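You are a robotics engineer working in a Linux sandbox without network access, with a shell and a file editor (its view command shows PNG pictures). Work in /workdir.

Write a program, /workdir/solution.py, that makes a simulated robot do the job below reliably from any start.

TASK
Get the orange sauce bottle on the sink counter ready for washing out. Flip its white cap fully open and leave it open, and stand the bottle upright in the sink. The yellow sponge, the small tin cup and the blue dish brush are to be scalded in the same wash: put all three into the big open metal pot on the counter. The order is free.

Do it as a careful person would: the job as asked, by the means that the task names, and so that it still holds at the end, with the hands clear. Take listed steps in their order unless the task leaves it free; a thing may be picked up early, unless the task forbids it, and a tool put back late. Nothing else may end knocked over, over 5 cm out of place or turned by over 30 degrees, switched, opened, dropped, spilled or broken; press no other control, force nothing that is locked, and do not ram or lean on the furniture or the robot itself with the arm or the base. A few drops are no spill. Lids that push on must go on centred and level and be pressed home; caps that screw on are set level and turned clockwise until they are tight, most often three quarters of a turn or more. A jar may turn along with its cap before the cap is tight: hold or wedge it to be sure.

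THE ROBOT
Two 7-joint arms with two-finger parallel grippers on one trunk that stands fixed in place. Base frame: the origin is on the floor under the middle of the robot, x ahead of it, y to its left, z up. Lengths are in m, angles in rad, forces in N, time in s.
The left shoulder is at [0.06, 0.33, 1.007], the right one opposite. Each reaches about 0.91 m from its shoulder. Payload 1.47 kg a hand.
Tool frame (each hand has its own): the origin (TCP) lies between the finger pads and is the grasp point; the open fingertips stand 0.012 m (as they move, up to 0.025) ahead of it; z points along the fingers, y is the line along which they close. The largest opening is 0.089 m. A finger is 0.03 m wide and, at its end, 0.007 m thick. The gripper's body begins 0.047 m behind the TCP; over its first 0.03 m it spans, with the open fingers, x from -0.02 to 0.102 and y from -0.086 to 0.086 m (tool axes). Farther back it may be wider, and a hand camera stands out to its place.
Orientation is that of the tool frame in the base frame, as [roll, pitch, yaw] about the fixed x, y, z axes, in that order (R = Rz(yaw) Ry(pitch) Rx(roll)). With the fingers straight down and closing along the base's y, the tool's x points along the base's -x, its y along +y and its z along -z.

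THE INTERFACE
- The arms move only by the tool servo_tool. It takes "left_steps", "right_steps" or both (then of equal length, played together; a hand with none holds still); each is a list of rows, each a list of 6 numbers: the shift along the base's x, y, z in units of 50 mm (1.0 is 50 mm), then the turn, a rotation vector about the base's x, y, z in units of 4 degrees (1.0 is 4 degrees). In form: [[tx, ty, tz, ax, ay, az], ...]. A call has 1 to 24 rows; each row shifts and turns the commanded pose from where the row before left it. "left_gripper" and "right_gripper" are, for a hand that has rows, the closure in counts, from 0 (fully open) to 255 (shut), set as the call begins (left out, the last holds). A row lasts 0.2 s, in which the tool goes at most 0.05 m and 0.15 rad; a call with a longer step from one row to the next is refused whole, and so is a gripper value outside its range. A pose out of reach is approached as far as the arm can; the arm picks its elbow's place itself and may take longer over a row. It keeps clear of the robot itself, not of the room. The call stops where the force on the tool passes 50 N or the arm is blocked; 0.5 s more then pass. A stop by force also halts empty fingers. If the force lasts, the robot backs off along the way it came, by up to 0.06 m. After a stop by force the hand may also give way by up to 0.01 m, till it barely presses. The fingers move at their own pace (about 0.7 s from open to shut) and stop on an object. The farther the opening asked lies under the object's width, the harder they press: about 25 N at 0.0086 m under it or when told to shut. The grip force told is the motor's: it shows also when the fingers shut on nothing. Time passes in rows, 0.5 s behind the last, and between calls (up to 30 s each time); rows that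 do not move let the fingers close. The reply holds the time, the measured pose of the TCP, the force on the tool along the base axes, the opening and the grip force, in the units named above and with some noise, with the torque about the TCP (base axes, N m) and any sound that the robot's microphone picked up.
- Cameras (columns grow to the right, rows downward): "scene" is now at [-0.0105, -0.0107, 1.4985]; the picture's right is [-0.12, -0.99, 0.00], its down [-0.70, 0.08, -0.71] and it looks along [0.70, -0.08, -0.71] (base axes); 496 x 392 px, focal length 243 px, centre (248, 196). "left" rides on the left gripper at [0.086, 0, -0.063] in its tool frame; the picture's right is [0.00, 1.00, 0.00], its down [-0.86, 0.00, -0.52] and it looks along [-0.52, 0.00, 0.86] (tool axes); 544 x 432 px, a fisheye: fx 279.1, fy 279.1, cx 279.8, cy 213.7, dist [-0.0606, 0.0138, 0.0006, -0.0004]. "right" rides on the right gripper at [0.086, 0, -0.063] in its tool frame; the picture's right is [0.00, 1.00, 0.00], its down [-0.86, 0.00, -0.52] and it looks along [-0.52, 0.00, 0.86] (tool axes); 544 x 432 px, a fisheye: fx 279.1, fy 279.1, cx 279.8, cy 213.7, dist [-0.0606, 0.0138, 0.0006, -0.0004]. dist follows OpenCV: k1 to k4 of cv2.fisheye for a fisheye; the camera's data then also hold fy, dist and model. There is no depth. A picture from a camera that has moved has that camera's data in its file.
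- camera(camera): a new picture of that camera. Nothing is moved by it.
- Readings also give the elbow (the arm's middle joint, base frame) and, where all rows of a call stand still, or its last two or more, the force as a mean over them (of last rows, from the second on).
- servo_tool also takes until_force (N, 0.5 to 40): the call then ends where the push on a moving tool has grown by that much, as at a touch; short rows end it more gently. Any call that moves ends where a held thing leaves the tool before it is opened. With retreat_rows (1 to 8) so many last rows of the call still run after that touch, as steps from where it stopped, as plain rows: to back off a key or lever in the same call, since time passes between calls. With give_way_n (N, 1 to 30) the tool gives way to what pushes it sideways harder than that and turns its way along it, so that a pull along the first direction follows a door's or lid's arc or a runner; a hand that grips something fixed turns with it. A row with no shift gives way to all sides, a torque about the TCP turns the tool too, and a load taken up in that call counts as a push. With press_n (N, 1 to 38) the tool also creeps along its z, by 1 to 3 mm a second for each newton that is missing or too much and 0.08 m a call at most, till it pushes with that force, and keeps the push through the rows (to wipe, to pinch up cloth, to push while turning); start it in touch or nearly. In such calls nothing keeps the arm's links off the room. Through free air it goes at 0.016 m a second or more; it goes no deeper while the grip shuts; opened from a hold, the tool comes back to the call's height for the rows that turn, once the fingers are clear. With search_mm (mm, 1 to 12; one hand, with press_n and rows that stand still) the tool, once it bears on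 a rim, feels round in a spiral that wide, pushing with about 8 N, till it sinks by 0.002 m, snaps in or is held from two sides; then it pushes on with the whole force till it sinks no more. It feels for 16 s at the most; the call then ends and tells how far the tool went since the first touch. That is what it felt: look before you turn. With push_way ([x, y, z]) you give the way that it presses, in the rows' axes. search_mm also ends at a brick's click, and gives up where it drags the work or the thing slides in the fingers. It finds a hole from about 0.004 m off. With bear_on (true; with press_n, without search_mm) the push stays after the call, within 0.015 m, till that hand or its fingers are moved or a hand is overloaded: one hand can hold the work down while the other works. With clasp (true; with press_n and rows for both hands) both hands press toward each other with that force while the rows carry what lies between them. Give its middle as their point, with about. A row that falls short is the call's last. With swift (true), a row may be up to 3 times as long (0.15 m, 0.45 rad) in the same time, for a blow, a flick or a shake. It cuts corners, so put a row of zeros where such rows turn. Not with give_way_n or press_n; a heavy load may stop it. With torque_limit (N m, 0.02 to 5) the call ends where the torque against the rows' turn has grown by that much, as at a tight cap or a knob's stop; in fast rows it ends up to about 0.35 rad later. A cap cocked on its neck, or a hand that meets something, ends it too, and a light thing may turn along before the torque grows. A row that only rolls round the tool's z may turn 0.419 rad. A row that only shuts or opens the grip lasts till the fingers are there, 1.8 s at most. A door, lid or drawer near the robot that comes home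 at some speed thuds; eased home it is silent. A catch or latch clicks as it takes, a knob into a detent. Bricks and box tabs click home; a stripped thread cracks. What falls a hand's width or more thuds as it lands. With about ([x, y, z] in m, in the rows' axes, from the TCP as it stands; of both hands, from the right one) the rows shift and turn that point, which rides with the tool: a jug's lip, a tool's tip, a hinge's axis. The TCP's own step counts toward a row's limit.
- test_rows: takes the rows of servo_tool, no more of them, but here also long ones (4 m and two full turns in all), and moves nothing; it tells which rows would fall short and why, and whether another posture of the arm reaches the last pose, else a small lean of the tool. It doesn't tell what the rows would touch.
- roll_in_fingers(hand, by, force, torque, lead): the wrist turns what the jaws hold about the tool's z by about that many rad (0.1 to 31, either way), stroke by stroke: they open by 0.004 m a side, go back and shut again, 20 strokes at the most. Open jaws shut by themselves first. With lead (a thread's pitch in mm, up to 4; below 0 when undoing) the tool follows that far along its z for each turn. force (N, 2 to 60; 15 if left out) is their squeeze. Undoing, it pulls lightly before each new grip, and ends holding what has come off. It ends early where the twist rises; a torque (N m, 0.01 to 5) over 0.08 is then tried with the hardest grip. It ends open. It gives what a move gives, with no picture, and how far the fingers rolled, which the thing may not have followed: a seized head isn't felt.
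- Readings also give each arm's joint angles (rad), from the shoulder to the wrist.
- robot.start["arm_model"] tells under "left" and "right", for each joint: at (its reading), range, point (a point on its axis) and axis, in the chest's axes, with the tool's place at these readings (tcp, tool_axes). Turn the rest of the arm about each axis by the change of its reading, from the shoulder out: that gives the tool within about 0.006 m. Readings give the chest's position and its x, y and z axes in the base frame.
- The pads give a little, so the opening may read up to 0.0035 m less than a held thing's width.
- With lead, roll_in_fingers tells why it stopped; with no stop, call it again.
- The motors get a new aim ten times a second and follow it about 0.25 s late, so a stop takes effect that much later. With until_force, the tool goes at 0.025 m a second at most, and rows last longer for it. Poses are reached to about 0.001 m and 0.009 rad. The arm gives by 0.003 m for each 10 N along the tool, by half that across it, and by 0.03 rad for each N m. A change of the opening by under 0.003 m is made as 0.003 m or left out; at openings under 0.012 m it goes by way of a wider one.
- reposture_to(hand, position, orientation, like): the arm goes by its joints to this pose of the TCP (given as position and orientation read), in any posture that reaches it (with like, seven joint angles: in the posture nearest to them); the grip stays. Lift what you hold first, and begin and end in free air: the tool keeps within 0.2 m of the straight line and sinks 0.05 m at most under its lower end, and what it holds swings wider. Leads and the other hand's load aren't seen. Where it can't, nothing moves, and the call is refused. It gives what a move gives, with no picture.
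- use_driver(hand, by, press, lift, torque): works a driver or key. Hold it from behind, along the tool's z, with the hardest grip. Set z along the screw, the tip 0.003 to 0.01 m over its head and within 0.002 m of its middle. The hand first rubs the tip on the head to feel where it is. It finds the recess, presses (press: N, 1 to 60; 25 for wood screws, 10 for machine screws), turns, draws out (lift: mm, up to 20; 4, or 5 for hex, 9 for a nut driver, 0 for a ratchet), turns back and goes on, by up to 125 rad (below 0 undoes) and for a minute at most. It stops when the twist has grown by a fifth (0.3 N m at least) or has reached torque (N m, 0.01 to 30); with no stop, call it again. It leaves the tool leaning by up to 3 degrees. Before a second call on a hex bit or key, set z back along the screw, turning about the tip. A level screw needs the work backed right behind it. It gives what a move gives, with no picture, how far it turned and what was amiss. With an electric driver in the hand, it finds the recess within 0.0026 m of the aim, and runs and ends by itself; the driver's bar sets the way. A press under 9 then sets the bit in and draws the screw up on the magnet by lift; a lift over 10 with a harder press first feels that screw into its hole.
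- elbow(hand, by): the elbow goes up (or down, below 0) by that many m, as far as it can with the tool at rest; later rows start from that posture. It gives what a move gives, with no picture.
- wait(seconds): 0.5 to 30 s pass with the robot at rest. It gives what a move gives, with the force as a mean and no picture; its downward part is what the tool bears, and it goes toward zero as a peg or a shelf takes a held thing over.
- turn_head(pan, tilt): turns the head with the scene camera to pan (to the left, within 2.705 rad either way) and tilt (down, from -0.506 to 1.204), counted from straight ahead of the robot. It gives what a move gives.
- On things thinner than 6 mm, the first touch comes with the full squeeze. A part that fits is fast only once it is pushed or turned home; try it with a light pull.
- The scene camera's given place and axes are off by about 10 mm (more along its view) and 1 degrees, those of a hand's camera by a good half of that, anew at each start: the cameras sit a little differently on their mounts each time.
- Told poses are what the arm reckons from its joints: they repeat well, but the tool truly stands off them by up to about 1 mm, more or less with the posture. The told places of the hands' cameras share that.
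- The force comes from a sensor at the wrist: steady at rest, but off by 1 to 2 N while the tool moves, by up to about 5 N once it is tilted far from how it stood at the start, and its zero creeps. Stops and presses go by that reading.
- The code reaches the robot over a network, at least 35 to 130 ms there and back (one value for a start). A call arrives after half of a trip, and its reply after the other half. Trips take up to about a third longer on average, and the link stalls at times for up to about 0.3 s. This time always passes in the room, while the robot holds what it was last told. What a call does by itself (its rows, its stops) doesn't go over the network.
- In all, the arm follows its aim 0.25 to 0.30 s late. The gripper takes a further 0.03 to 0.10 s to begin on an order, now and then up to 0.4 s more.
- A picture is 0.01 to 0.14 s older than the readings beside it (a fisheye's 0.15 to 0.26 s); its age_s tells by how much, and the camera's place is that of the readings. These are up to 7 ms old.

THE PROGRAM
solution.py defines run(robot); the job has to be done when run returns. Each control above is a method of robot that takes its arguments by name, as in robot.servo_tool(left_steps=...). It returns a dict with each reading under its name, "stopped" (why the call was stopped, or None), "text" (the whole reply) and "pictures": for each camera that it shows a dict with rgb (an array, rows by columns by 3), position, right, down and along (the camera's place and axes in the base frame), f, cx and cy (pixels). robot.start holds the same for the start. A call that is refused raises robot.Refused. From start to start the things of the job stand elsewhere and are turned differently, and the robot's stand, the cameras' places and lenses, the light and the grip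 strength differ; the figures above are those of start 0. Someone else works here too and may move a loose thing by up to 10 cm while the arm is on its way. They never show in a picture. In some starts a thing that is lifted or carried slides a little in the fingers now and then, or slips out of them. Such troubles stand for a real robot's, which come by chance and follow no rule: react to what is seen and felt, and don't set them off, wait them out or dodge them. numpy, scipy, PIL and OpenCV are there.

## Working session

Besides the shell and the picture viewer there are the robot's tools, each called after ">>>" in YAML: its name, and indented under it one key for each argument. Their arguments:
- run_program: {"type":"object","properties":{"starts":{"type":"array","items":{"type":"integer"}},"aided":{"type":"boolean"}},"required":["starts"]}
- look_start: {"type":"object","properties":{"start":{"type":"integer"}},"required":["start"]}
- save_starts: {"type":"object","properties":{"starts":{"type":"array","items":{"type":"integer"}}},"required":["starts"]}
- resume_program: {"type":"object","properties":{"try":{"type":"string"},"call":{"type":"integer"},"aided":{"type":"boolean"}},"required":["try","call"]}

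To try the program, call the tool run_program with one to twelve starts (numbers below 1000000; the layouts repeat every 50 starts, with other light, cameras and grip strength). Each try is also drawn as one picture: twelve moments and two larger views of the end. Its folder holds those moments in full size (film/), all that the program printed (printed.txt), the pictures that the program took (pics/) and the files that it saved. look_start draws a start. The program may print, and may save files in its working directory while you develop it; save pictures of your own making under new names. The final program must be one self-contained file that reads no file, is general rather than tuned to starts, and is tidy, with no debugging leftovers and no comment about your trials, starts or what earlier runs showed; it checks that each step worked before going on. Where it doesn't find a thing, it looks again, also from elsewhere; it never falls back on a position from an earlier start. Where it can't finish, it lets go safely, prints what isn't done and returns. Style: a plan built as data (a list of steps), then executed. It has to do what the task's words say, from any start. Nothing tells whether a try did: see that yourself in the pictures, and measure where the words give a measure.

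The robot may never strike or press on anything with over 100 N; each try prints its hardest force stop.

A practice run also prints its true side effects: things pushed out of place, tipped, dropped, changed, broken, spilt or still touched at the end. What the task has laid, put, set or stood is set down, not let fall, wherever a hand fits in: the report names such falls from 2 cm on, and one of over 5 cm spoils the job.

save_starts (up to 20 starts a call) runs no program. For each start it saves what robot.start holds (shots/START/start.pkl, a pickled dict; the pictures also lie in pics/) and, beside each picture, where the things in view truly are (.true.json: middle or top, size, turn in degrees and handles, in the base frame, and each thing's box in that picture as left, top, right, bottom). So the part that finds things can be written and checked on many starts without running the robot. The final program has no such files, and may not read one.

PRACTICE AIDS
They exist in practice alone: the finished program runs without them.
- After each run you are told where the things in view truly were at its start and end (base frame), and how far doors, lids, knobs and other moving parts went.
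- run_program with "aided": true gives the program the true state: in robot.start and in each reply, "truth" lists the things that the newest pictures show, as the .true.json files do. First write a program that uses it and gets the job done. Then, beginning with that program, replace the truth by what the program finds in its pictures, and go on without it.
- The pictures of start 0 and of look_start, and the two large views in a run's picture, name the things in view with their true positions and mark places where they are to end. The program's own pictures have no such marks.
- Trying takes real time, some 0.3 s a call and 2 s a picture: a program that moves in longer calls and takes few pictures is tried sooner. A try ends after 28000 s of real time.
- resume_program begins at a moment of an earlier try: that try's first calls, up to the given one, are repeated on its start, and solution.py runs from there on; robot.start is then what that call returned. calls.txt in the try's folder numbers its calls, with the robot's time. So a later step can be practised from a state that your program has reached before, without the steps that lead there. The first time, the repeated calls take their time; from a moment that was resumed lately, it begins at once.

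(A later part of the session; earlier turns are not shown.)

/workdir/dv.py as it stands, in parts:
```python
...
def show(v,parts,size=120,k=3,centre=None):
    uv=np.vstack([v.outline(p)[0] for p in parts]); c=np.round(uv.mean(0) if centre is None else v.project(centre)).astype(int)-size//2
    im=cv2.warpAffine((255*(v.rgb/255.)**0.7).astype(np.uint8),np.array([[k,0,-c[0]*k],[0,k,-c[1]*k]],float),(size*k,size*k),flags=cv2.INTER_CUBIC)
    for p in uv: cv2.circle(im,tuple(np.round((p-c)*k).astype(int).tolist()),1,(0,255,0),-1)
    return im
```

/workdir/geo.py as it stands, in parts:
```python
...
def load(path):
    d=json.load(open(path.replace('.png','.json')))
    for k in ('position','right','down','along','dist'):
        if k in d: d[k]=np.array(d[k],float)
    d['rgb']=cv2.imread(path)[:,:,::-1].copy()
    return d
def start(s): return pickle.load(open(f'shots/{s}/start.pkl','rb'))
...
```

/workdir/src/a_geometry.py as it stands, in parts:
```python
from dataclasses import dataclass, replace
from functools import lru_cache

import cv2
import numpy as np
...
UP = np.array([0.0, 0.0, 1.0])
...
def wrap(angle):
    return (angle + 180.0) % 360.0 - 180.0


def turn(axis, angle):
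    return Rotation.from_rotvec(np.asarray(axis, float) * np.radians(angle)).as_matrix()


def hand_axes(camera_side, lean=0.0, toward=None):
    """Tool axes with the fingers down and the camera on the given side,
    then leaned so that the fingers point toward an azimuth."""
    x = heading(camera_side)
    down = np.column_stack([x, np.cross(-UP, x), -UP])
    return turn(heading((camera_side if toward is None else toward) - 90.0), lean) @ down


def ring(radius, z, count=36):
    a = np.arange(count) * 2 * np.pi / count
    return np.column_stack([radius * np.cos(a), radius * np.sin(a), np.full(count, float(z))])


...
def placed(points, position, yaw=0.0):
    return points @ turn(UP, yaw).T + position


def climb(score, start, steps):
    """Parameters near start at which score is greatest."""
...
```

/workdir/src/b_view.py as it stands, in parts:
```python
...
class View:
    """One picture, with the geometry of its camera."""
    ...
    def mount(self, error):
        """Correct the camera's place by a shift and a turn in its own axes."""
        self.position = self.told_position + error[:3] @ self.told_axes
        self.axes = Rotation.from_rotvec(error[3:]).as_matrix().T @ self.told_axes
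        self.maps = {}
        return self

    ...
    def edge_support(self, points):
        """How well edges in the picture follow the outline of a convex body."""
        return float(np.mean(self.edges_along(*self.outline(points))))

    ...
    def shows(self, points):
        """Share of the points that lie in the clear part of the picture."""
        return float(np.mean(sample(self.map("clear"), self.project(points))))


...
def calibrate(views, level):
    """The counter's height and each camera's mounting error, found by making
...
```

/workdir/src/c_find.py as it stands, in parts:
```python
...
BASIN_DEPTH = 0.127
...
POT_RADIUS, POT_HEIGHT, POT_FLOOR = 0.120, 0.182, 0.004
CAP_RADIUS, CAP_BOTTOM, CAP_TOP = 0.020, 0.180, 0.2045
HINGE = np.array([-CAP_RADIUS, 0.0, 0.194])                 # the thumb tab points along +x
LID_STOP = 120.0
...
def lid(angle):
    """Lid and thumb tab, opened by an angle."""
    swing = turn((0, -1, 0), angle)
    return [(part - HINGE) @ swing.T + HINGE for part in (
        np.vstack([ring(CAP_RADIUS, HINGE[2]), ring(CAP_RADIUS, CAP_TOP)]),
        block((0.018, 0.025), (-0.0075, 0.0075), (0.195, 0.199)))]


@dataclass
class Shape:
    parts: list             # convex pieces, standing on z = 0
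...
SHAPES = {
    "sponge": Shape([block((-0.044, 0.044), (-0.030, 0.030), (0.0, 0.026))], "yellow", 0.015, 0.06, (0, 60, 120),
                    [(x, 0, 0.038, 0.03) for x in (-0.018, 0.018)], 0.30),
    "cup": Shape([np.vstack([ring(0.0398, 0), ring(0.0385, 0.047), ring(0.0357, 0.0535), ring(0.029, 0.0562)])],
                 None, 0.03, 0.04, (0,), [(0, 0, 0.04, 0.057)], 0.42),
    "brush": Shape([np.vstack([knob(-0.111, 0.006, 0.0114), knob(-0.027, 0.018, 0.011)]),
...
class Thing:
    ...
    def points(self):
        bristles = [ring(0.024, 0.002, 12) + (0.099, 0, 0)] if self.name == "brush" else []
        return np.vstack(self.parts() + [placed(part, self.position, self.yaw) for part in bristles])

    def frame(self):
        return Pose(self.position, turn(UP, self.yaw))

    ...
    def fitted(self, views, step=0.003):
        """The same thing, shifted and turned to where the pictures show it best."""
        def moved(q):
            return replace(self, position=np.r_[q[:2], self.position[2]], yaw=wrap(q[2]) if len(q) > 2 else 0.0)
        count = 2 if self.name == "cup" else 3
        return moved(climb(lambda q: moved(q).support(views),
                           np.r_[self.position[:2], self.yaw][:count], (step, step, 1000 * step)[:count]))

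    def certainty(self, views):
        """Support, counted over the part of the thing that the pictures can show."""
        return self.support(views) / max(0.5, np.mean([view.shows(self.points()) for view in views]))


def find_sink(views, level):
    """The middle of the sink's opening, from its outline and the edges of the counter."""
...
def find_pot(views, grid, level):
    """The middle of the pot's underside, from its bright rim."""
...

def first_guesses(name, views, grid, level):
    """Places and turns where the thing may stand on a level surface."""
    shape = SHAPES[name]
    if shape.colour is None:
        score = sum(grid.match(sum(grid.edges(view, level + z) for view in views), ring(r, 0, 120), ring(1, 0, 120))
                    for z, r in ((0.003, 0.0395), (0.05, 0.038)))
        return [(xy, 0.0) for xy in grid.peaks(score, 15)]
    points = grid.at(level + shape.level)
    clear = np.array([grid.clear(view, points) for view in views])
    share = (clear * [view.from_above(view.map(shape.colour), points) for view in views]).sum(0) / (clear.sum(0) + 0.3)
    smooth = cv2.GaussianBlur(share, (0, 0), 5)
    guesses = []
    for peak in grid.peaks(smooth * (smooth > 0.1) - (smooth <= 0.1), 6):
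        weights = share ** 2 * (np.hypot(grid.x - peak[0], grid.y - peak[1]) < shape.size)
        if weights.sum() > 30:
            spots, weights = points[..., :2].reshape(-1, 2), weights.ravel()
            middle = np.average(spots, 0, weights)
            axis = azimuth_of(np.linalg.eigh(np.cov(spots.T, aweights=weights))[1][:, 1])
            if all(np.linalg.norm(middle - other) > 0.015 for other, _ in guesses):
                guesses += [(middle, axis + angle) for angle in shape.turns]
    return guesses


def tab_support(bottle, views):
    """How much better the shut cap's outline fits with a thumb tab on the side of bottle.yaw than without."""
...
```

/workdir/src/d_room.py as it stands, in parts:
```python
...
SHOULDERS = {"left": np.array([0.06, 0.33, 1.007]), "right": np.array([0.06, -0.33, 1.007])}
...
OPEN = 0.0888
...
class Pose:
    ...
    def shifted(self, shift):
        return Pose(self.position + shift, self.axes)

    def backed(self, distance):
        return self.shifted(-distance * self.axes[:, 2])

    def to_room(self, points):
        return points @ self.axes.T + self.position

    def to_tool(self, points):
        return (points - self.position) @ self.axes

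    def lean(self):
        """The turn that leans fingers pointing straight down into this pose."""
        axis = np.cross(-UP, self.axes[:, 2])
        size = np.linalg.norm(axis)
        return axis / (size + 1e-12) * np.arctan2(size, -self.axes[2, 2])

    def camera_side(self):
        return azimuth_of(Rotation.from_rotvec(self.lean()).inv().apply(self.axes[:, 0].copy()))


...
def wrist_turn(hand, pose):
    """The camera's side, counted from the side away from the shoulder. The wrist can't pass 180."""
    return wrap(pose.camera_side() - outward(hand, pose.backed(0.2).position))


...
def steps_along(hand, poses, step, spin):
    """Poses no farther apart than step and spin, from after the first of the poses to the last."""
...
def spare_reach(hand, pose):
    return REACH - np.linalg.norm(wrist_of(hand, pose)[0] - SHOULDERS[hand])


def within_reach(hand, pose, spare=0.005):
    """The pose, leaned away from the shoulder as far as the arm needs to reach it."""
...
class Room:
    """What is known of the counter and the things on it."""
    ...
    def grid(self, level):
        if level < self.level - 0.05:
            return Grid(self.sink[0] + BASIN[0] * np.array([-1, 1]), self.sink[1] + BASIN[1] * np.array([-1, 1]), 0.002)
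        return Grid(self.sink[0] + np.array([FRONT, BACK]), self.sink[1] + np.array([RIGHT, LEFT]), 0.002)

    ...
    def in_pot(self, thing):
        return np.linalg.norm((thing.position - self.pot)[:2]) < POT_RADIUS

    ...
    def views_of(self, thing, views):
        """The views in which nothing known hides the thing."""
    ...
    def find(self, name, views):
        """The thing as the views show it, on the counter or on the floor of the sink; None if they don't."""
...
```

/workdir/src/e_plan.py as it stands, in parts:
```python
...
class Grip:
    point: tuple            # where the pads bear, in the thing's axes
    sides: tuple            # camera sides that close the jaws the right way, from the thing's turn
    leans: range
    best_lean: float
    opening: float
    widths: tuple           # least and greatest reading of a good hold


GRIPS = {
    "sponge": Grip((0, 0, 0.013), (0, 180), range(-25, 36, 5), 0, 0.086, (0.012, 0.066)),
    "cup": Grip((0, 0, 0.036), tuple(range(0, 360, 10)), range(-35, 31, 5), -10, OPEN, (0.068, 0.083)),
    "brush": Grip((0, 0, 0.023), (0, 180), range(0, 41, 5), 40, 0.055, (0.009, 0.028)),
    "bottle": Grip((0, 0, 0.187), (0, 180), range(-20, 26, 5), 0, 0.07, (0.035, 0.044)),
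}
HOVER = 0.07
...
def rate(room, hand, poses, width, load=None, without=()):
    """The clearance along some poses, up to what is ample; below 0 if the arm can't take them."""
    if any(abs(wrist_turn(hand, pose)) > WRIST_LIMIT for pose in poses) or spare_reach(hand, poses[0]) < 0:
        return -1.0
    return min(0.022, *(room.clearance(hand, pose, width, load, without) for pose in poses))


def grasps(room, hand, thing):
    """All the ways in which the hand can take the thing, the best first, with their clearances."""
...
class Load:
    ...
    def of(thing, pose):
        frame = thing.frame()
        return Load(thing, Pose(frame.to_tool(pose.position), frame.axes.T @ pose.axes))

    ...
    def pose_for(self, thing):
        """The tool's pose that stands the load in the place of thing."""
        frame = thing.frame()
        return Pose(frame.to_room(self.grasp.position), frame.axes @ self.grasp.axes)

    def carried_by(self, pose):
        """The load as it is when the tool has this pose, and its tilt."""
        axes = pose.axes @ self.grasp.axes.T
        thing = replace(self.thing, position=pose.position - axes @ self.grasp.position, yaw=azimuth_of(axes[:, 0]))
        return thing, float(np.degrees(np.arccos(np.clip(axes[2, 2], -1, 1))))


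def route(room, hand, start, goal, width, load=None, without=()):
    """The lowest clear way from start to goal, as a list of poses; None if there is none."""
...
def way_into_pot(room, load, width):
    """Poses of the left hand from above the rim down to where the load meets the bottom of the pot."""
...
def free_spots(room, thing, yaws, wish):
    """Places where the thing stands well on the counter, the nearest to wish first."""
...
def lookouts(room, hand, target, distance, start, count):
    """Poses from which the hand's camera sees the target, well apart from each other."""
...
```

View /workdir/start0/pics/000_scene.png

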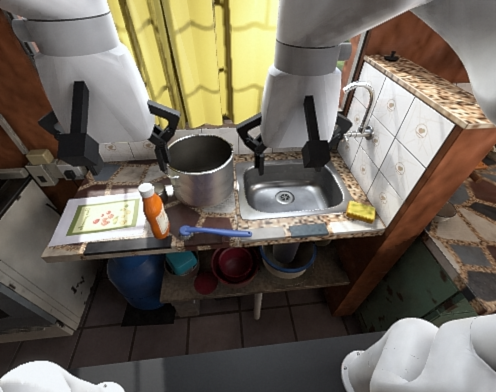

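```bash
cd /workdir && for r in 008 009 010; do echo "=== $r"; sed -n '/^def run/,$p' runs/${r}_start0/solution.py; cut -c1-230 runs/${r}_start0/printed.txt | tail -32; done; tail -5 runs/011_start0/calls.txt
```

```text
=== 008
def run(robot):
    b=Bot(robot); b.last=robot.wait(seconds=0.5)
    B=np.array([0.5303,0.230,0.83]); R=tool(45,78,180); E=R@np.array([0.015,0,0.025]); u=U(45)
    F0=np.array(b.last['right_mean force']); L0=np.array(b.last['left_mean force'])
    def rep():
        b.last=robot.wait(seconds=0.5); p,Q=b.pose('right'); e=p+Q@np.array([0.015,0,0.025])-B; F=np.array(b.last['right_mean force'])-F0; L=np.array(b.last['left_mean force'])-L0
        print('edge r %.4f z %.4f  F along %.1f up %.1f | left up %.1f w %.4f'%(e@u,e[2],F@u,F[2],L[2],b.last['left_width']),[k for k in b.last if 'sound' in k or 'hear' in k])
    def to(r,z,**kw):
        r=b.move('right',B+u*r+Z*z-E,R,quiet=True,**kw); 
        ex=[l for l in r['text'].split('\n') if not l.startswith(('left','right','chest','head','clock'))]
        if ex: print(ex)
        rep()
    to(-0.03,0.187,v=0.01); b.snap('left','f0')
    to(-0.015,0.187,v=0.002,until_force=1.5); b.snap('left','f1')
    p,Q=b.pose('right'); r0=(p+E-B)@u-0.0007
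    for i,z in enumerate([0.192,0.195,0.197,0.199,0.201,0.203,0.206,0.21]):
        to(r0,z,v=0.002)
    b.snap('left','f2'); b.snap('right','f2r')
edge r -0.0305 z 0.1871  F along -0.0 up 0.2 | left up 0.0 w 0.0504 []
["stopped in row 7 (right hand): the force on the tool changed by as much as was asked; the commanded pose now lies on the row's line, as far along as the tool got"]
edge r -0.0197 z 0.1868  F along -0.5 up 0.0 | left up -0.1 w 0.0504 []
edge r -0.0201 z 0.1922  F along 0.3 up 0.1 | left up -0.1 w 0.0504 []
edge r -0.0202 z 0.1948  F along -0.0 up -0.0 | left up -0.1 w 0.0504 []
edge r -0.0206 z 0.1963  F along -0.5 up -0.1 | left up 0.2 w 0.0504 []
edge r -0.0201 z 0.2009  F along 0.0 up -0.8 | left up 0.5 w 0.0504 []
edge r -0.0207 z 0.2001  F along 0.0 up -0.1 | left up -0.1 w 0.0504 []
edge r -0.0201 z 0.2034  F along -0.1 up -0.3 | left up -0.1 w 0.0504 []
edge r -0.0203 z 0.2054  F along 0.2 up -0.2 | left up -0.1 w 0.0504 []
edge r -0.0201 z 0.2104  F along 0.1 up -0.3 | left up -0.1 w 0.0504 []
=== 009
def run(robot):
    b=Bot(robot); b.last=robot.wait(seconds=0.5)
    B=np.array([0.5303,0.230,0.83]); T=np.array([0.015,0,0.025]); u=U(45)
    F0=np.array(b.last['right_mean force']); L0=np.array(b.last['left_mean force'])
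    def rep():
        b.last=robot.wait(seconds=0.5); p,Q=b.pose('right'); e=p+Q@T-B; F=np.array(b.last['right_mean force'])-F0; L=np.array(b.last['left_mean force'])-L0
        print('edge r %.4f z %.4f  F along %.1f up %.1f | left up %.1f w %.4f'%(e@u,e[2],F@u,F[2],L[2],b.last['left_width']))
    def to(r,z,tilt,**kw):
        R=tool(45,tilt,180)
        r=b.move('right',B+u*r+Z*z-R@T,R,quiet=True,**kw); 
        ex=[l for l in r['text'].split('\n') if not l.startswith(('left','right','chest','head','clock'))]
        if ex: print(ex)
        rep()
    for a,tilt in ((35,78),(50,78),(65,78),(80,78),(95,70),(110,60),(125,50),(140,45)):
        rr=0.040 if a<90 else 0.038
        to(0.02-rr*np.cos(np.radians(a)),0.193+rr*np.sin(np.radians(a)),tilt,v=0.004)
        b.snap('left',f'g{a}'); b.snap('right',f'g{a}r')
edge r -0.0138 z 0.2148  F along -3.3 up 0.1 | left up 1.2 w 0.0504
edge r -0.0069 z 0.2216  F along -7.9 up -0.2 | left up 2.0 w 0.0504
edge r 0.0048 z 0.2325  F along -0.4 up 0.1 | left up 0.1 w 0.0504
edge r 0.0134 z 0.2324  F along 0.1 up 0.2 | left up 0.1 w 0.0504
edge r 0.0232 z 0.2312  F along 0.0 up 0.1 | left up 0.2 w 0.0504
edge r 0.0336 z 0.2291  F along -0.2 up -0.1 | left up 0.2 w 0.0504
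edge r 0.0412 z 0.2234  F along -0.1 up 0.1 | left up 0.2 w 0.0504
edge r 0.0485 z 0.2195  F along -2.9 up 3.0 | left up 0.1 w 0.0504
=== 010
def run(robot):
    b=Bot(robot); b.last=robot.wait(seconds=0.5)
    B=np.array([0.5303,0.230,0.83]); T=np.array([-0.015,0,0.025]); u=U(45)
    F0=np.array(b.last['right_mean force']); L0=np.array(b.last['left_mean force'])
    def rep():
        b.last=robot.wait(seconds=0.5); p,Q=b.pose('right'); e=p+Q@T-B; F=np.array(b.last['right_mean force'])-F0; L=np.array(b.last['left_mean force'])-L0
        print('edge r %.4f z %.4f  F along %.1f up %.1f | left up %.1f w %.4f'%(e@u,e[2],F@u,F[2],L[2],b.last['left_width']))
    def to(r,z,tilt,**kw):
        R=tool(45,tilt,180)
        r=b.move('right',B+u*r+Z*z-R@T,R,quiet=True,**kw); 
        ex=[l for l in r['text'].split('\n') if not l.startswith(('left','right','chest','head','clock'))]
        if ex: print(ex)
        rep()
    to(0.02,0.24,50,v=0.01); robot.wait(seconds=5); b.snap('left','k0'); b.snap('right','k0r')
    to(0.053,0.225,50,v=0.01)
    to(0.053,0.17,50,v=0.003,until_force=2.5); b.snap('left','k1')
    p,Q=b.pose('right'); z=(p+Q@T-B)[2]
    to(0.053,z-0.002,50,v=0.002); b.snap('left','k2')
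    to(0.053,z-0.004,50,v=0.002); b.snap('left','k3')
    to(0.03,0.25,50,v=0.01); robot.wait(seconds=10); b.snap('left','k4'); b.snap('right','k4r'); b.snap('scene','k4s')
edge r 0.0202 z 0.2397  F along -0.2 up 0.5 | left up -0.0 w 0.0504
edge r 0.0521 z 0.2243  F along -0.1 up 0.5 | left up 0.0 w 0.0504
["stopped in row 4 (right hand): the force on the tool changed by as much as was asked; the commanded pose now lies on the row's line, as far along as the tool got"]
edge r 0.0526 z 0.2210  F along 0.6 up 0.9 | left up -0.1 w 0.0504
edge r 0.0530 z 0.2195  F along 1.7 up 1.7 | left up -0.0 w 0.0504
edge r 0.0536 z 0.2173  F along 3.2 up 2.6 | left up -0.1 w 0.0504
edge r 0.0293 z 0.2493  F along 0.4 up 0.4 | left up -0.0 w 0.0504
27 41.3 s camera
28 43.8 s servo_tool
29 46.4 s servo_tool
30 47.5 s wait
31 47.6 s camera
```

View /workdir/runs/010_start0/film.png

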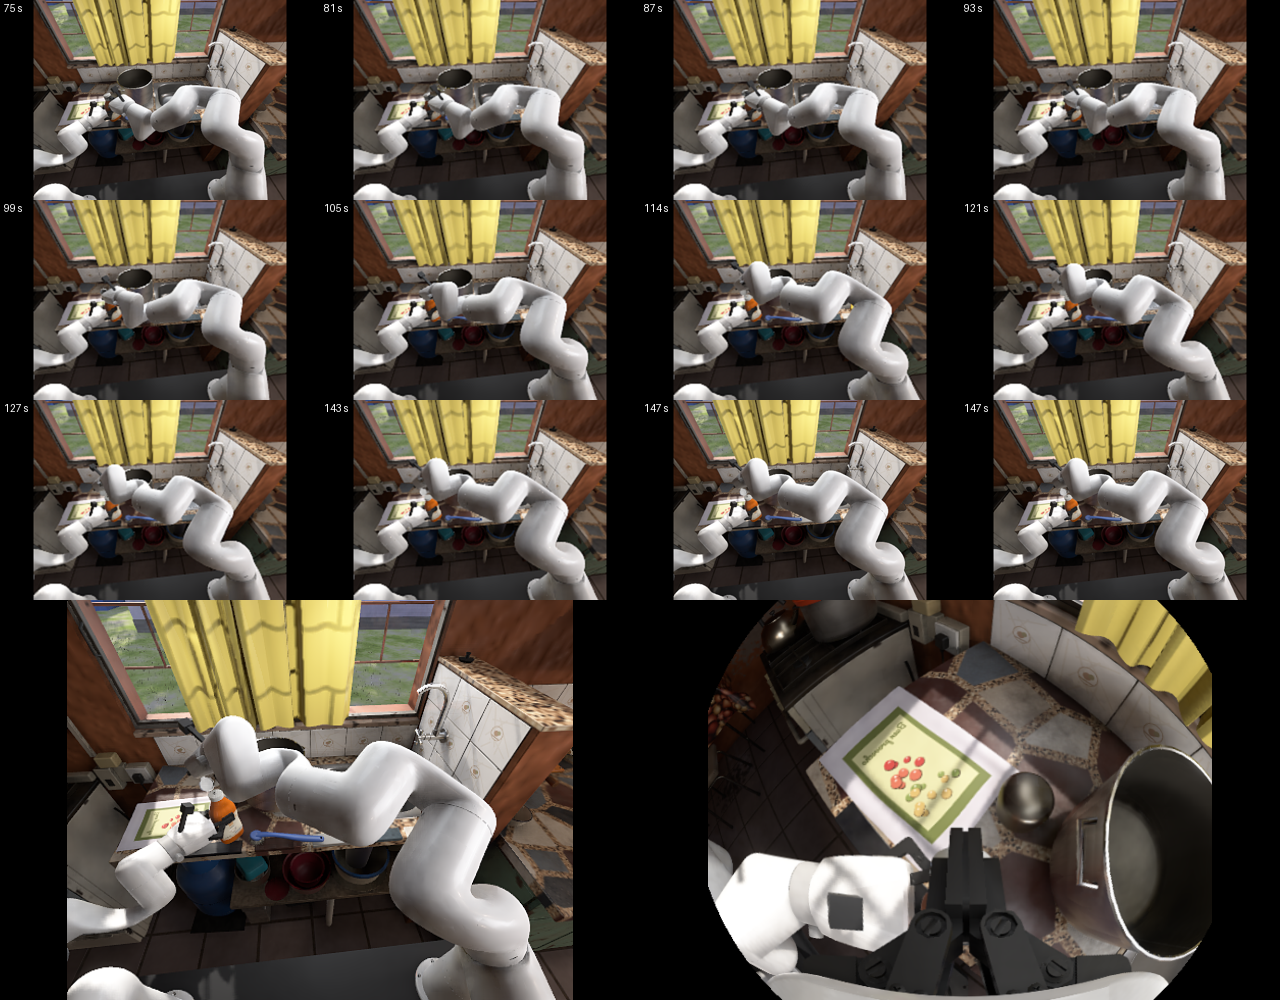

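```bash
cd /workdir && cut -c1-200 runs/011_start0/printed.txt; cat cal.py | head -60; python3 - <<'E'
import pickle
for s in range(6):
    d=pickle.load(open(f'shots/{s}/start.pkl','rb'))
    print(s,d['left_position'],d['right_position'],d['left_joint angles'])
E
```

```text
left jump [0.36 0.42 1.15] ik [-0.41 -0.95 -0.02  2.43  0.22  1.16 -0.46] 0.0 got [-0.407, -0.946, -0.021, 2.431, 0.213, 1.166, -0.457] [-0.0005  0.0006  0.0003] None 4.3
right jump [ 0.36 -0.25  1.15] ik [ 0.37 -0.96  0.02  2.44 -0.19  1.16  0.41] 0.0 got [0.375, -0.962, 0.012, 2.44, -0.201, 1.166, 0.419] [-0.0002  0.     -0.0003] None 4.1
left move [0.6  0.42 1.12] err [-0.0005  0.0008  0.0004] rot 0.2 F [-0.9, -0.2, 0.5] w 0.0888 stop None q [-0.361, -0.161, 0.15, 1.983, 0.182, 0.794, -0.3]
left move [0.5  0.3  1.13] err [ 0.0003 -0.0006  0.0002] rot 0.4 F [-0.7, -0.2, 0.2] w 0.0888 stop None q [-0.494, -0.293, 0.475, 1.887, 0.134, 1.342, 1.356]
left move [0.5  0.3  1.13] err [ 0.0002 -0.0012 -0.0007] rot 0.1 F [-0.4, -0.3, 0.2] w 0.0888 stop None q [-0.284, -0.271, 0.304, 1.89, 0.079, 1.335, 0.007]
left move [0.55 0.15 1.13] err [ 0.0005  0.0002 -0.0005] rot 0.3 F [-0.4, -0.1, 0.4] w 0.0888 stop None q [-0.007, 0.023, 0.367, 1.6, -0.016, 1.346, -1.56]
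left move [0.5  0.05 1.15] err [ 0.0002  0.0006 -0.0001] rot 0.4 F [-1.4, -0.3, 1.0] w 0.0888 stop None q [-0.129, -0.522, 0.728, 2.402, 0.777, 0.136, -0.429]
left move [0.36 0.42 1.15] err [-0.0003 -0.0005  0.0002] rot 0.5 F [-0.7, -0.3, 0.6] w 0.0888 stop None q [-0.476, -0.955, 0.021, 2.438, 0.265, 1.169, -0.501]
right move [ 0.58 -0.22  1.1 ] err [ 0.0004 -0.0001 -0.0003] rot 0.2 F [0.3, 0.1, 0.0] w 0.0888 stop None q [0.328, -0.202, -0.075, 2.079, -0.211, 0.749, 0.365]
right move [ 0.48 -0.15  1.1 ] err [-0.0002  0.0006  0.0008] rot 0.3 F [0.3, -0.1, 0.0] w 0.0888 stop None q [0.278, -0.216, 0.119, 1.934, 0.016, 1.246, 1.62]
right move [ 0.48 -0.25  1.1 ] err [ 0.0004  0.0004 -0.0014] rot 0.5 F [0.4, 0.6, 0.1] w 0.0888 stop None q [0.377, -0.312, -0.14, 2.026, -0.094, 1.257, 0.257]
right move [ 0.48 -0.22  1.1 ] err [ 0.      0.0002 -0.0001] rot 0.4 F [0.4, 0.1, -0.1] w 0.0888 stop None q [0.565, -0.293, -0.241, 1.997, -0.131, 1.269, -1.031]
from geo import *
from scipy.optimize import least_squares
from scipy.spatial.transform import Rotation as Rot
import time
def corrected(c,e):
    A=axes(c); d=dict(c); d['position']=c['position']+e[:3]@A
    B=Rot.from_rotvec(e[3:]).as_matrix().T@A
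    d['right'],d['down'],d['along']=B
    return d
XR=(0.35,1.0);YR=(-0.62,0.66);RES=0.0012
def feats(c,z):
    im=ortho(c,z,XR,YR,RES); g=cv2.cvtColor(im,cv2.COLOR_RGB2GRAY)
    g=cv2.createCLAHE(3.0,(6,6)).apply(g)
    kp,de=cv2.SIFT_create(3000,contrastThreshold=0.02).detectAndCompute(g,None)
    pt=np.array([k.pt for k in kp]); P=np.c_[XR[1]-pt[:,1]*RES,YR[1]-pt[:,0]*RES,np.full(len(pt),z)]
    return P,project(c,P),de
def calibrate(views,z0=0.83):
    F=[feats(c,z0) for n,c in views]; pairs=[]
    for i in range(len(views)):
        for j in range(i):
            near=(np.linalg.norm(F[i][0][:,None,:2]-F[j][0][None,:,:2],axis=2)<0.04).astype(np.uint8)
            ms=cv2.BFMatcher().knnMatch(F[i][2],F[j][2],2,mask=near)
            g=np.array([(m[0].queryIdx,m[0].trainIdx) for m in ms if len(m)==2 and m[0].distance<0.65*m[1].distance])
            if len(g)>=10: pairs.append((i,j,F[i][1][g[:,0]],F[j][1][g[:,1]]))
    names=sorted({n for n,c in views})
    def res(x):
        cs=[corrected(c,x[1+6*names.index(n):7+6*names.index(n)]) for n,c in views]
        return np.concatenate([(onz(cs[i],a,x[0])-onz(cs[j],b,x[0]))[:,:2].ravel()/0.001 for i,j,a,b in pairs]+[x[1:]/np.tile([.006]*3+[.012]*3,len(names))])
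    x=np.r_[z0,np.zeros(6*len(names))]
    for fs in (4,1,0.7): x=least_squares(res,x,loss='cauchy',f_scale=fs,x_scale=0.01).x
    r=res(x)[:-6*len(names)]; print('matches',len(r)//2,'median',np.median(abs(r)),'inl',np.mean(abs(r)<1.5))
    return x[0],{n:x[1+6*k:7+6*k] for k,n in enumerate(names)}
if __name__=='__main__':
    l4=lambda n: pickle.load(open('runs/004_start0/'+n+'.pkl','rb')); l5=lambda n: pickle.load(open('runs/005_start0/'+n+'.pkl','rb'))
    V=[('left',l4(n)) for n in 'l0 l1 c0 c1 c2 c5'.split()]+[('left',l5(n)) for n in 'a0 a1 a5 a6'.split()]+[('right',l4(n)) for n in 'r0 r1'.split()]+[('right',l5('h0')),('scene',l4('s0')),('right',start(0)['pictures']['right'])]
    t=time.time(); z,E=calibrate(V); print(z,{k:np.round(v*1000,1) for k,v in E.items()},time.time()-t)
    pickle.dump((z,E),open('tmp/cal0.pkl','wb'))
    L=lambda n: corrected(l4(n),E['left'])
    print('cap',tri([(L('c0'),(269.5,250)),(L('c1'),(294.5,224.5)),(L('c2'),(298.5,212)),(L('c3'),(300,213.5)),(L('c4'),(293,224)),(L('c5'),(277.5,229))]))
    for sub in ([0,1,4,5,10,11],[0,3,4,5,10,11,13,14]):
        z,E=calibrate([V[i] for i in sub]); print(z,{k:np.round(v*1000,1) for k,v in E.items()})
0 [0.2915, 0.1321, 1.2976] [0.2998, -0.1133, 1.2707] [0.766, -0.269, -0.04, 1.306, -0.012, 2.105, -2.423]
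1 [0.3317, 0.2088, 1.2684] [0.3874, -0.0572, 1.1997] [1.433, -0.492, -0.564, 1.478, -0.293, 2.073, -2.361]
2 [0.287, 0.1423, 1.3028] [0.2902, -0.1366, 1.3144] [0.756, -0.284, -0.044, 1.3, -0.014, 2.124, -2.435]
3 [0.2636, 0.1819, 1.3187] [0.3819, -0.082, 1.2246] [0.925, -0.37, -0.164, 1.295, -0.073, 2.21, -2.412]
4 [0.2474, 0.2033, 1.3117] [0.3268, -0.3301, 1.2294] [0.92, -0.461, -0.155, 1.386, -0.086, 2.211, -2.412]
5 [0.2985, 0.1161, 1.2837] [0.3712, -0.1243, 1.2221] [0.74, -0.255, -0.005, 1.346, -0.003, 2.054, -2.41]
```

```bash
cd /workdir && cat > src/f_body.py <<'E'


# ---------------------------------------------------------------- moving the robot

class Trouble(Exception):
    """A step didn't go as planned."""


class Body:
    """The robot's controls in terms of poses and openings."""

    def __init__(self, robot):
        self.robot, self.reading = robot, robot.start
        self.mounts = {}
        self.trail = {hand: [] for hand in SHOULDERS}

    def call(self, control, **arguments):
        try:
            self.reading = getattr(self.robot, control)(**arguments)
        except self.robot.Refused as refusal:
            raise Trouble(f"{control} was refused: {refusal}") from None
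        return self.reading["stopped"]

    def pose(self, hand):
        return Pose(np.array(self.reading[f"{hand}_position"]),
                    Rotation.from_euler("xyz", self.reading[f"{hand}_orientation"]).as_matrix())

    def width(self, hand):
        return self.reading[f"{hand}_width"]

    def force(self, hand):
        self.call("wait", seconds=0.6)
        return np.array(self.reading[f"{hand}_mean force"])

    def look(self, hand):
        self.call("wait", seconds=0.5)
        pose = self.pose(hand)
        view = View(hand, self.robot.camera(camera=hand)["pictures"][hand], (pose.position, pose.axes, self.width(hand)))
        return view.mount(self.mounts.get(hand, np.zeros(6)))

    def jaws(self, hand, opening):
        self.call("servo_tool", **{f"{hand}_steps": [[0.0] * 6], f"{hand}_gripper": round(255 * (1 - opening / OPEN))})
        return self.width(hand)

    def follow(self, hand, poses, step=0.03, spin=7.0, touch=None):
        """Move through the poses. With touch, stop at that force and tell whether it came."""
        ahead = steps_along(hand, [self.pose(hand), *poses], step, spin)
        while ahead:
            ahead = steps_along(hand, [self.pose(hand), ahead[0]], 0.045, 8.0) + ahead[1:]
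            part, ahead = [self.pose(hand), *ahead[:24]], ahead[24:]
            rows = [np.r_[(b.position - a.position) / 0.05,
                          Rotation.from_matrix(b.axes @ a.axes.T).as_rotvec(degrees=True) / 4].tolist()
                    for a, b in zip(part, part[1:])]
            stopped = self.call("servo_tool", **{f"{hand}_steps": rows}, **({"until_force": touch} if touch else {}))
            misses = [pose.distance(self.pose(hand)) for pose in part]
            self.trail[hand] += part[:np.argmin(misses) + 1]
            if stopped and touch and "as was asked" in stopped:
                return True
            if stopped or misses[-1] > 0.02:
                raise Trouble(f"the {hand} arm didn't get there: {stopped or 'out of reach'}")
        return False

    def retrace(self, hand, mark, step=0.02):
        """Go back along the way that the hand came, to where its trail had the length mark."""
        back = self.trail[hand][mark:][::-1]
        corners = back[:1]
        for pose in back[1:]:
            if pose.distance(corners[-1]) > 0.7 * step:
                corners.append(pose)
        self.follow(hand, corners[1:] + back[-1:], 2 * step)
        del self.trail[hand][mark:]

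    def reposture(self, hand, pose):
        """Go to a pose in free air with the elbow up and the wrist unwound."""
        stopped = self.call("reposture_to", hand=hand, position=pose.position.tolist(),
                            orientation=Rotation.from_matrix(pose.axes).as_euler("xyz").tolist(),
                            like=[0.0, -0.95, 0.0, 2.43, 0.0, 1.16, 0.0])
        if stopped:
            raise Trouble(f"the {hand} arm didn't get to its rest: {stopped}")
E
cat > src/g_job.py <<'E'


# ---------------------------------------------------------------- the job

COUNTER_HEIGHT = 0.83
PARK = {"left": Pose(np.array([0.36, 0.40, 1.15]), hand_axes(0, 31)),
        "right": Pose(np.array([0.35, -0.32, 1.15]), hand_axes(0, 31))}
SURVEY = {  # place of the hand; camera side, lean and where to
    "left": [((0.60, 0.42, 1.12), (0, 31, 0)), ((0.50, 0.30, 1.13), (80, 10, 0)),
             ((0.55, 0.15, 1.13), (-110, 10, -20)), ((0.50, 0.05, 1.15), (-25, 60, -25))],
    "right": [((0.36, -0.25, 1.15), (0, 31, 0)), ((0.58, -0.22, 1.10), (0, 31, 0)),
              ((0.48, -0.15, 1.10), (-70, 10, 20)), ((0.48, -0.22, 1.10), (80, 10, 0))],
}
RELAY = np.array([-0.21, 0.15, 0.0])        # from the sink's middle: where both hands reach well
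WORK, WORK_YAW = np.array([-0.19, 0.28, 0.0]), -140.0
SINK_PLACES = [(-0.035, 0.0), (-0.05, -0.03), (-0.045, 0.04), (-0.02, -0.08), (-0.02, 0.08)]
LIFT = 0.015
FLIP_EDGE = np.array([0.015, 0.0, 0.025])   # upper edge of the shut fingertips, in tool axes
FLIP_PATH = [(0.0205, 0.200, 70), (0.020, 0.208, 62), (0.0135, 0.218, 52), (0.002, 0.226, 50),
             (-0.013, 0.232, 50), (-0.027, 0.232, 50)]     # that edge's x and z in the bottle's axes, and the lean


class Job:
    def __init__(self, robot):
        self.body, self.room = Body(robot), None
        self.potted, self.doubted = set(), set()

    # ---- getting about

    def go(self, hand, goal, load=None, without=()):
        way = route(self.room, hand, self.body.pose(hand), goal, self.body.width(hand), load, without)
        if way is None:
            raise Trouble(f"no clear way for the {hand} arm")
        pace = (0.03, 7.0) if load is None else (0.012, 3.5) if load.thing.name == "bottle" else (0.02, 5.0)
        self.body.follow(hand, way[1:], *pace)

    def park(self, hand):
        if self.body.pose(hand).distance(PARK[hand]) > 0.005:
            if self.room is not None:
                self.go(hand, PARK[hand])
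            self.body.reposture(hand, PARK[hand])

    def use(self, hand):
        self.park("right" if hand == "left" else "left")

    # ---- looking

    def survey(self):
        body, views = self.body, []
        for hand in SURVEY:
            self.park(hand)
        for hand, stations in SURVEY.items():
            for position, axes in stations:
                body.follow(hand, [Pose(np.array(position), hand_axes(*axes))])
                views.append(body.look(hand))
            body.follow(hand, [PARK[hand]])
        if self.room is None:
            level, body.mounts = calibrate(views, COUNTER_HEIGHT)
            sink = find_sink(views, level)
            if sink is None:
                raise Trouble("the sink isn't seen")
        room = self.room or Room(sink)
        pot = find_pot(views, room.grid(room.level), room.level)
        if pot is None:
            raise Trouble("the pot isn't seen")
        room.pot, self.room = pot, room
        for name in ("bottle", "brush", "sponge", "cup"):
            if name not in self.potted:
                thing = room.find(name, views)
                room.things.pop(name, None)
                if thing is not None:
                    room.things[name] = thing

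    def known(self, name):
        if name not in self.room.things:
            raise Trouble(f"the {name} isn't seen")
        return self.room.things[name]

    def views_round(self, hand, target, distance, count, near=None):
        views = []
        for pose in lookouts(self.room, hand, target, distance, near or self.body.pose(hand), count):
            self.go(hand, pose)
            views.append(self.body.look(hand))
        if not views:
            raise Trouble(f"the {hand} hand finds no place to look from")
        return views

    def confirm(self, name, views):
        """Make sure that the thing is still where it was seen, and refine its place."""
        known = self.known(name)
        thing = known.fitted(views)
        if (min(thing.certainty([view]) for view in views) < 0.8 * SHAPES[name].sure
                or np.linalg.norm(thing.position - known.position) > 0.012):
            raise Trouble(f"the {name} isn't where it was")
        self.room.things[name] = thing
        return thing

    def watch(self, view, target):
        """Make sure that what stands round the target hasn't been moved."""
        room = self.room
        gone = [name for name, thing in room.things.items()
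                if name != target and name not in self.potted and view.shows(thing.points()) > 0.9
                and room.views_of(thing, [view]) and thing.fitted([view]).certainty([view]) < 0.7 * SHAPES[name].sure]
        if pot_has_left(room.pot, view):
            gone.append("pot")
        for name in set(gone) - self.doubted:
            self.doubted.add(name)
            raise Trouble(f"the {name} isn't where it was")

    # ---- taking and setting down

    def take(self, hand, load):
        """Look at the thing once more from close by, and grip it."""
        body, name = self.body, load.thing.name
        grip = GRIPS[name]
        self.use(hand)
        body.jaws(hand, grip.opening)
        hover = within_reach(hand, load.pose_for(load.thing).backed(HOVER))
        views = self.views_round(hand, load.thing.position + SHAPES[name].level * UP, 0.3, 1, hover)
        self.watch(views[0], name)
        self.confirm(name, views)
        self.go(hand, hover)
        views.append(body.look(hand))
        grasp = load.pose_for(self.confirm(name, views))
        mark = len(body.trail[hand])
        body.follow(hand, [within_reach(hand, grasp.backed(0.8 * HOVER))])
        touched = body.follow(hand, [grasp], 0.005, touch=4.0)
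        if touched and body.pose(hand).distance(grasp) > 0.006:
            problem = f"the fingers met something on their way to the {name}"
        elif not grip.widths[0] < body.jaws(hand, 0.0) < grip.widths[1]:
            problem = f"the fingers missed the {name}"
        else:
            return
        body.jaws(hand, grip.opening)
        body.retrace(hand, mark)
        raise Trouble(problem)

    def holds(self, hand, name):
        return GRIPS[name].widths[0] < self.body.width(hand) < GRIPS[name].widths[1] + 0.003

    def lower(self, hand, way, early):
        """Follow the way down till the load is borne, which may be early by so much."""
        body, bottom = self.body, way[-1]
        touched = (body.follow(hand, [*way[:-1], bottom.shifted(0.012 * UP)], 0.005, touch=4.0)
                   or body.follow(hand, [bottom.shifted(-0.012 * UP)], 0.002, touch=3.0))
        if not touched or body.pose(hand).position[2] - bottom.position[2] > early:
            raise Trouble("the load didn't come to rest where it should")

    def carry(self, hand, load, way, early=0.02):
        """Take the thing, set it down at the end of the way and draw back; put it back if that fails."""
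        body, room, name = self.body, self.room, load.thing.name
        self.take(hand, load)
        origin, mark = body.pose(hand), len(body.trail[hand])
        try:
            body.follow(hand, [origin.shifted(LIFT * UP)], 0.005)
            self.go(hand, way[0], load, [name])
            if not self.holds(hand, name):
                raise Trouble(f"the {name} has slipped")
            above = len(body.trail[hand])
            self.lower(hand, way, early)
        except Trouble:
            if self.holds(hand, name):
                body.retrace(hand, mark + 3)
                body.follow(hand, [origin.shifted(-0.005 * UP)], 0.002, touch=3.0)
                body.jaws(hand, GRIPS[name].opening)
                body.follow(hand, [within_reach(hand, origin.backed(HOVER))], 0.015)
            raise
        thing = load.carried_by(body.pose(hand))[0]
        room.things[name] = replace(thing, position=np.r_[thing.position[:2], load.carried_by(way[-1])[0].position[2]])
        body.jaws(hand, GRIPS[name].opening)
        if room.in_pot(thing):
            room.things[name].position[2] = room.level + POT_FLOOR
            body.retrace(hand, above)
        else:
            body.follow(hand, [within_reach(hand, body.pose(hand).backed(HOVER))], 0.015)

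    def shift(self, hand, name, spots):
        """Move a thing to the first of the spots that the hand can bring it to; False if there is none."""
        room, thing = self.room, self.known(name)
        loads = [Load.of(thing, pose) for pose, _ in grasps(room, hand, thing)[:12]]
        for spot in spots if loads else ():
            for load in loads:
                pose = load.pose_for(spot)
                top = pose.shifted((room.level + LIFT - spot.position[2]) * UP)
                if rate(room, hand, [top, pose, pose.backed(HOVER)], GRIPS[name].opening, without=[name]) > 0.012:
                    self.carry(hand, load, [top, pose])
                    return True
        return False

    # ---- the three things for the pot

    def plan_for_pot(self, name):
        room, thing = self.room, self.known(name)
        for pose, _ in grasps(room, "left", thing)[:12:3]:
            load = Load.of(thing, pose)
            way = way_into_pot(room, load, GRIPS[name].opening)
            if way is not None and load.carried_by(way[-1])[1] < GRIPS[name].tilt:
                return load, way
        return None

    def bring_near(self, name):
        """Set the thing down where the left hand can take it well."""
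        room, thing = self.room, self.known(name)
        wish = thing.position if grasps(room, "left", thing) else room.sink + RELAY

        def spots():
            for spot in islice(free_spots(room, thing, GRIPS[name].yaws, wish), 400):
                if np.linalg.norm(spot.position - thing.position) > 0.03 and easy_to_take(room, spot):
                    yield spot

        if not any(self.shift(hand, name, spots()) for hand in ("left", "right")):
            raise Trouble(f"neither hand can move the {name}")

    def put_in_pot(self, name):
        if name in self.potted:
            return
        plan = self.plan_for_pot(name)
        if plan is None:
            self.bring_near(name)
            plan = self.plan_for_pot(name)
        if plan is None:
            raise Trouble(f"no way into the pot for the {name}")
        self.carry("left", *plan, early=0.04)
        self.body.look("left")
        self.potted.add(name)

    # ---- the bottle

    def read_cap(self, hand):
        self.use(hand)
        bottle = self.known("bottle")
        views = self.views_round(hand, bottle.position + CAP_BOTTOM * UP, 0.2, 3)
        self.room.things["bottle"] = cap_as_seen(self.confirm("bottle", views), views)
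        return self.room.things["bottle"]

    def bottle_to_work(self):
        room, bottle = self.room, self.read_cap("left")
        if not self.shift("left", "bottle", islice(free_spots(room, bottle, [WORK_YAW], room.sink + WORK), 30)):
            raise Trouble("the bottle can't be brought between the hands")

    def hold_bottle(self):
        body = self.body
        top_view = body.look("left")
        bottle = self.confirm("bottle", [top_view])
        body.jaws("left", OPEN)
        self.go("left", side_hold(bottle).backed(HOVER))
        bottle = self.confirm("bottle", [top_view, body.look("left")])
        hold = side_hold(bottle)
        body.follow("left", [hold.backed(0.9 * HOVER)])
        if body.follow("left", [hold], 0.005, touch=3.0) or not 0.046 < body.jaws("left", 0.0) < 0.054:
            raise Trouble("the left hand missed the bottle")

    def flip_lid(self):
        body, bottle = self.body, self.known("bottle")

        def edge_at(x, z, lean):
            axes = hand_axes(bottle.yaw + 180, lean)
            return Pose(bottle.frame().to_room(np.array([x, 0.0, z])) - axes @ FLIP_EDGE, axes)

        body.jaws("right", 0.0)
        self.go("right", edge_at(0.07, 0.187, 72))
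        body.look("right")
        body.follow("right", [edge_at(0.03, 0.187, 72)], 0.01)
        if not body.follow("right", [edge_at(0.014, 0.187, 72)], 0.001, touch=2.0):
            raise Trouble("the fingers didn't find the cap")
        offset = bottle.frame().to_tool(body.pose("right").to_room(FLIP_EDGE))[0] - 0.0197
        body.follow("right", [edge_at(x + offset, z, lean) for x, z, lean in FLIP_PATH], 0.002, 2.0)
        rest = body.force("right")
        for angle in range(108, 156, 4):
            swing = turn((0, -1, 0), angle)
            x, _, z = HINGE + swing @ (0.038, 0, 0)
            body.follow("right", [edge_at(x + offset, z, 50)], 0.002)
            if (rest - body.force("right")) @ bottle.frame().axes @ swing @ UP > 2.0:
                break
        body.follow("right", [edge_at(x + 0.012, z + 0.018, 50), edge_at(0.03, 0.27, 50)], 0.01)
        self.room.things["bottle"] = replace(bottle, lid_angle=LID_STOP)

    def open_cap(self):
        body = self.body
        self.bottle_to_work()
        self.hold_bottle()
        self.flip_lid()
        body.jaws("left", OPEN)
        body.follow("left", [body.pose("left").backed(HOVER)], 0.015)
        if self.read_cap("right").lid_angle < LID_STOP - 12:
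            raise Trouble("the lid isn't fully open")

    def stand_in_sink(self):
        room, bottle = self.room, self.known("bottle")
        floor = room.sink - BASIN_DEPTH * UP
        spots = [replace(bottle, position=floor + (x, y, 0), yaw=bottle.yaw + angle)
                 for x, y in SINK_PLACES for angle in (-25, 0, 25)]
        if not self.shift("right", "bottle", spots):
            raise Trouble("the bottle can't be brought into the sink")
        self.read_cap("right")

    def finish(self):
        for hand in PARK:
            self.park(hand)

    def recover(self):
        for hand in PARK:
            self.body.jaws(hand, OPEN)
        self.survey()


PLAN = [
    ("look round", Job.survey),
    ("put the sponge into the pot", Job.put_in_pot, "sponge"),
    ("put the cup into the pot", Job.put_in_pot, "cup"),
    ("put the brush into the pot", Job.put_in_pot, "brush"),
    ("flip the cap fully open", Job.open_cap),
    ("stand the bottle in the sink", Job.stand_in_sink),
    ("take the hands away", Job.finish),
]
ATTEMPTS = 2


def run(robot):
    job = Job(robot)
    for title, action, *arguments in PLAN:
        for attempt in range(ATTEMPTS):
            try:
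                if attempt:
                    job.recover()
                action(job, *arguments)
                break
            except Trouble as trouble:
                print(f"{title}: {trouble}")
        else:
            print(f"Not done: {title}")
            return
E
python3 - <<'E'
import re
def sub(f,a,b):
    s=open(f).read(); assert s.count(a)==1,(f,a,s.count(a)); open(f,'w').write(s.replace(a,b))
sub('src/a_geometry.py','from functools import lru_cache\n','from functools import lru_cache\nfrom itertools import islice\n')
sub('src/d_room.py','''    def to_room(self, points):''','''    def distance(self, other):
        """Distance that counts a turn of a radian as 0.1 m."""
        return (np.linalg.norm(self.position - other.position)
                + 0.1 * Rotation.from_matrix(self.axes @ other.axes.T).magnitude())

    def to_room(self, points):''')
sub('src/c_find.py','''def first_guesses(''','''def pot_has_left(pot, view):
    """Whether the view would show the pot's rim, and doesn't."""
    rim = ring(POT_RADIUS, POT_HEIGHT, 60)

    def support(xy):
        return max(view.edge_support(ring(POT_RADIUS + half, POT_HEIGHT, 60) + (*xy, pot[2])) for half in (-0.002, 0.002))

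    share = view.shows(rim + pot)
    best = climb(support, pot[:2], (0.002, 0.002))
    return share > 0.4 and (support(best) < 0.25 * share or np.linalg.norm(best - pot[:2]) > 0.01)


def first_guesses(''')
open('src/c_find.py','a').write('''

def cap_as_seen(bottle, views):
    """The bottle with its thumb tab on the side and its lid at the angle that the views show."""
    def lid_support(option):
        disc = placed(lid(option.lid_angle)[0], option.position, option.yaw)
        return np.mean([view.edge_support(disc) for view in views])

    sides = [replace(bottle, yaw=wrap(bottle.yaw + half), lid_angle=0.0) for half in (0, 180)]
    best = max((replace(side, lid_angle=float(angle)) for side in sides for angle in range(0, 140, 3)), key=lid_support)
    return best if best.lid_angle > 12 else max(sides, key=lambda side: tab_support(side, views))
''')
sub('src/e_plan.py','''    widths: tuple           # least and greatest reading of a good hold
''','''    widths: tuple           # least and greatest reading of a good hold
    tilt: float = 0.0       # how far from upright it may be let go in the pot
    yaws: tuple = (0,)      # turns in which the left hand takes it well
''')
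sub('src/e_plan.py','0.086, (0.012, 0.066)),','0.086, (0.012, 0.066), 30, (90, 120, 60)),')
sub('src/e_plan.py','OPEN, (0.068, 0.083)),','OPEN, (0.068, 0.083), 25),')
sub('src/e_plan.py','0.055, (0.009, 0.028)),','0.055, (0.009, 0.028), 45, (90, -90, 60, -120)),')
sub('src/e_plan.py','''@dataclass
class Load:''','''def easy_to_take(room, thing):
    """Whether the left hand has room to take the thing with about the lean that suits it."""
    return any(gap > 0.015 and abs(np.degrees(np.linalg.norm(pose.lean())) - abs(GRIPS[thing.name].best_lean)) < 12
               for pose, gap in grasps(room, "left", thing)[:1])


def side_hold(bottle):
    """The pose that holds the bottle by its flat faces and leaves its cap free."""
    return Pose(bottle.frame().to_room(np.array([0.0, -0.01, 0.10])), hand_axes(bottle.yaw + 90, 80))


@dataclass
class Load:''')
sub('src/e_plan.py','range(-35, 31, 5), -10, OPEN','range(-35, 31, 5), 5, OPEN')
E
cat > src/z_debug.py <<'E'


import pickle as _pk, time as _tm, traceback as _tb
np.set_printoptions(suppress=True, linewidth=200, precision=4)
_N = [0]
_LOG = open('log.txt', 'w')
def log(*a): print(*a, file=_LOG, flush=True)
def _d(h, p): return f"{p.position.round(4)} side {p.camera_side():.0f} turn {wrist_turn(h,p):.0f} lean {np.degrees(p.lean()[:2]).round()} reach {spare_reach(h,p):.3f}"
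def _t(t): return f"{t.name} {t.position.round(4)} yaw {t.yaw:.1f} lid {t.lid_angle:.0f}"
_look = Body.look
def look(self, hand):
    v = _look(self, hand); _N[0] += 1
    _pk.dump({k: x for k, x in v.__dict__.items() if k != 'maps'}, open(f'v{_N[0]:02d}.pkl', 'wb'))
    log(f'  view {_N[0]} {hand}')
    return v
Body.look = look
_call = Body.call
def call(self, control, **a):
    r = _call(self, control, **a); R = self.reading
    h = a.get('hand') or ('left' if 'left_steps' in a else 'right' if 'right_steps' in a else None)
    if h:
        extra = [l for l in R['text'].split('\n') if not l.startswith(('left', 'right', 'chest', 'head', 'clock'))]
        log(f"  {R['clock']:.1f} {control[:5]} {h} n={len(a.get(h+'_steps', []))} g={a.get(h+'_gripper')} u={a.get('until_force')} -> {_d(h, self.pose(h))} F {R[h+'_wrist_force']} w {R[h+'_width']} gf {R[h+'_grasp_force']} q {np.round(R[h+'_joint angles'],2)}", *[e[:150] for e in extra])
    return r
Body.call = call
_force = Body.force
def force(self, hand):
    f = _force(self, hand); log('  force', hand, f); return f
Body.force = force
_survey = Job.survey
def survey(self):
    t = _tm.time(); _survey(self); r = self.room
    log('SURVEY sink', r.sink, 'pot', r.pot - r.sink, {k: np.round(v * 1000, 1) for k, v in self.body.mounts.items()}, round(_tm.time() - t))
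    for x in r.things.values(): log('   ', _t(x), 'rel', (x.position - r.sink).round(3))
    print('survey', r.sink.round(3), [(k, (x.position - r.sink).round(3).tolist(), round(x.yaw)) for k, x in r.things.items()])
Job.survey = survey
_confirm = Job.confirm
def confirm(self, name, views):
    k = self.known(name); t = k.fitted(views)
    log('CONFIRM', _t(t), 'shift', ((t.position - k.position) * 1000).round(1), round(wrap(t.yaw - k.yaw), 1), 'cert', [round(t.certainty([v]), 2) for v in views])
    return _confirm(self, name, views)
Job.confirm = confirm
_watch = Job.watch
def watch(self, view, target):
    r = self.room
    log('WATCH', [(n, round(view.shows(t.points()), 2), bool(r.views_of(t, [view])), round(t.fitted([view]).certainty([view]), 2)) for n, t in r.things.items() if n != target and n not in self.potted], 'pot left', pot_has_left(r.pot, view))
    return _watch(self, view, target)
Job.watch = watch
_cap = cap_as_seen
def cap_as_seen(b, views):
    r = _cap(b, views)
    log('CAP', _t(r), 'tab', [round(tab_support(replace(r, yaw=r.yaw + h), [v]), 1) for v in views for h in (0, 180)])
    print('cap', round(r.yaw), r.lid_angle)
    return r
_carry = Job.carry
def carry(self, hand, load, way, *a, **k):
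    log('CARRY', hand, _t(load.thing), '\n    grasp', _d(hand, load.pose_for(load.thing)), '\n    end', _d(hand, way[-1]), 'tilt', round(load.carried_by(way[-1])[1]))
    _carry(self, hand, load, way, *a, **k)
    log('SET', _t(self.room.things[load.thing.name]))
Job.carry = carry
PLAN = [(t, getattr(Job, f.__name__), *a) for t, f, *a in PLAN]
_init = Trouble.__init__
def init(self, *a):
    _init(self, *a); log('TROUBLE', *a)
Trouble.__init__ = init
_run = run
def run(robot):
    t = _tm.time()
    try: _run(robot)
    except Exception: log(_tb.format_exc()); print(_tb.format_exc()[-900:])
    print('real', round(_tm.time() - t), 'views', _N[0])
E
cat > build.sh <<'E'
#!/bin/sh
cd /workdir; if [ "$1" = final ]; then cat src/[a-y]_*.py > solution.py; else cat src/[a-z]_*.py > solution.py; fi; python3 -m py_compile solution.py; wc -l solution.py
E
chmod +x build.sh; ./build.sh
```

```text
1380 solution.py
```

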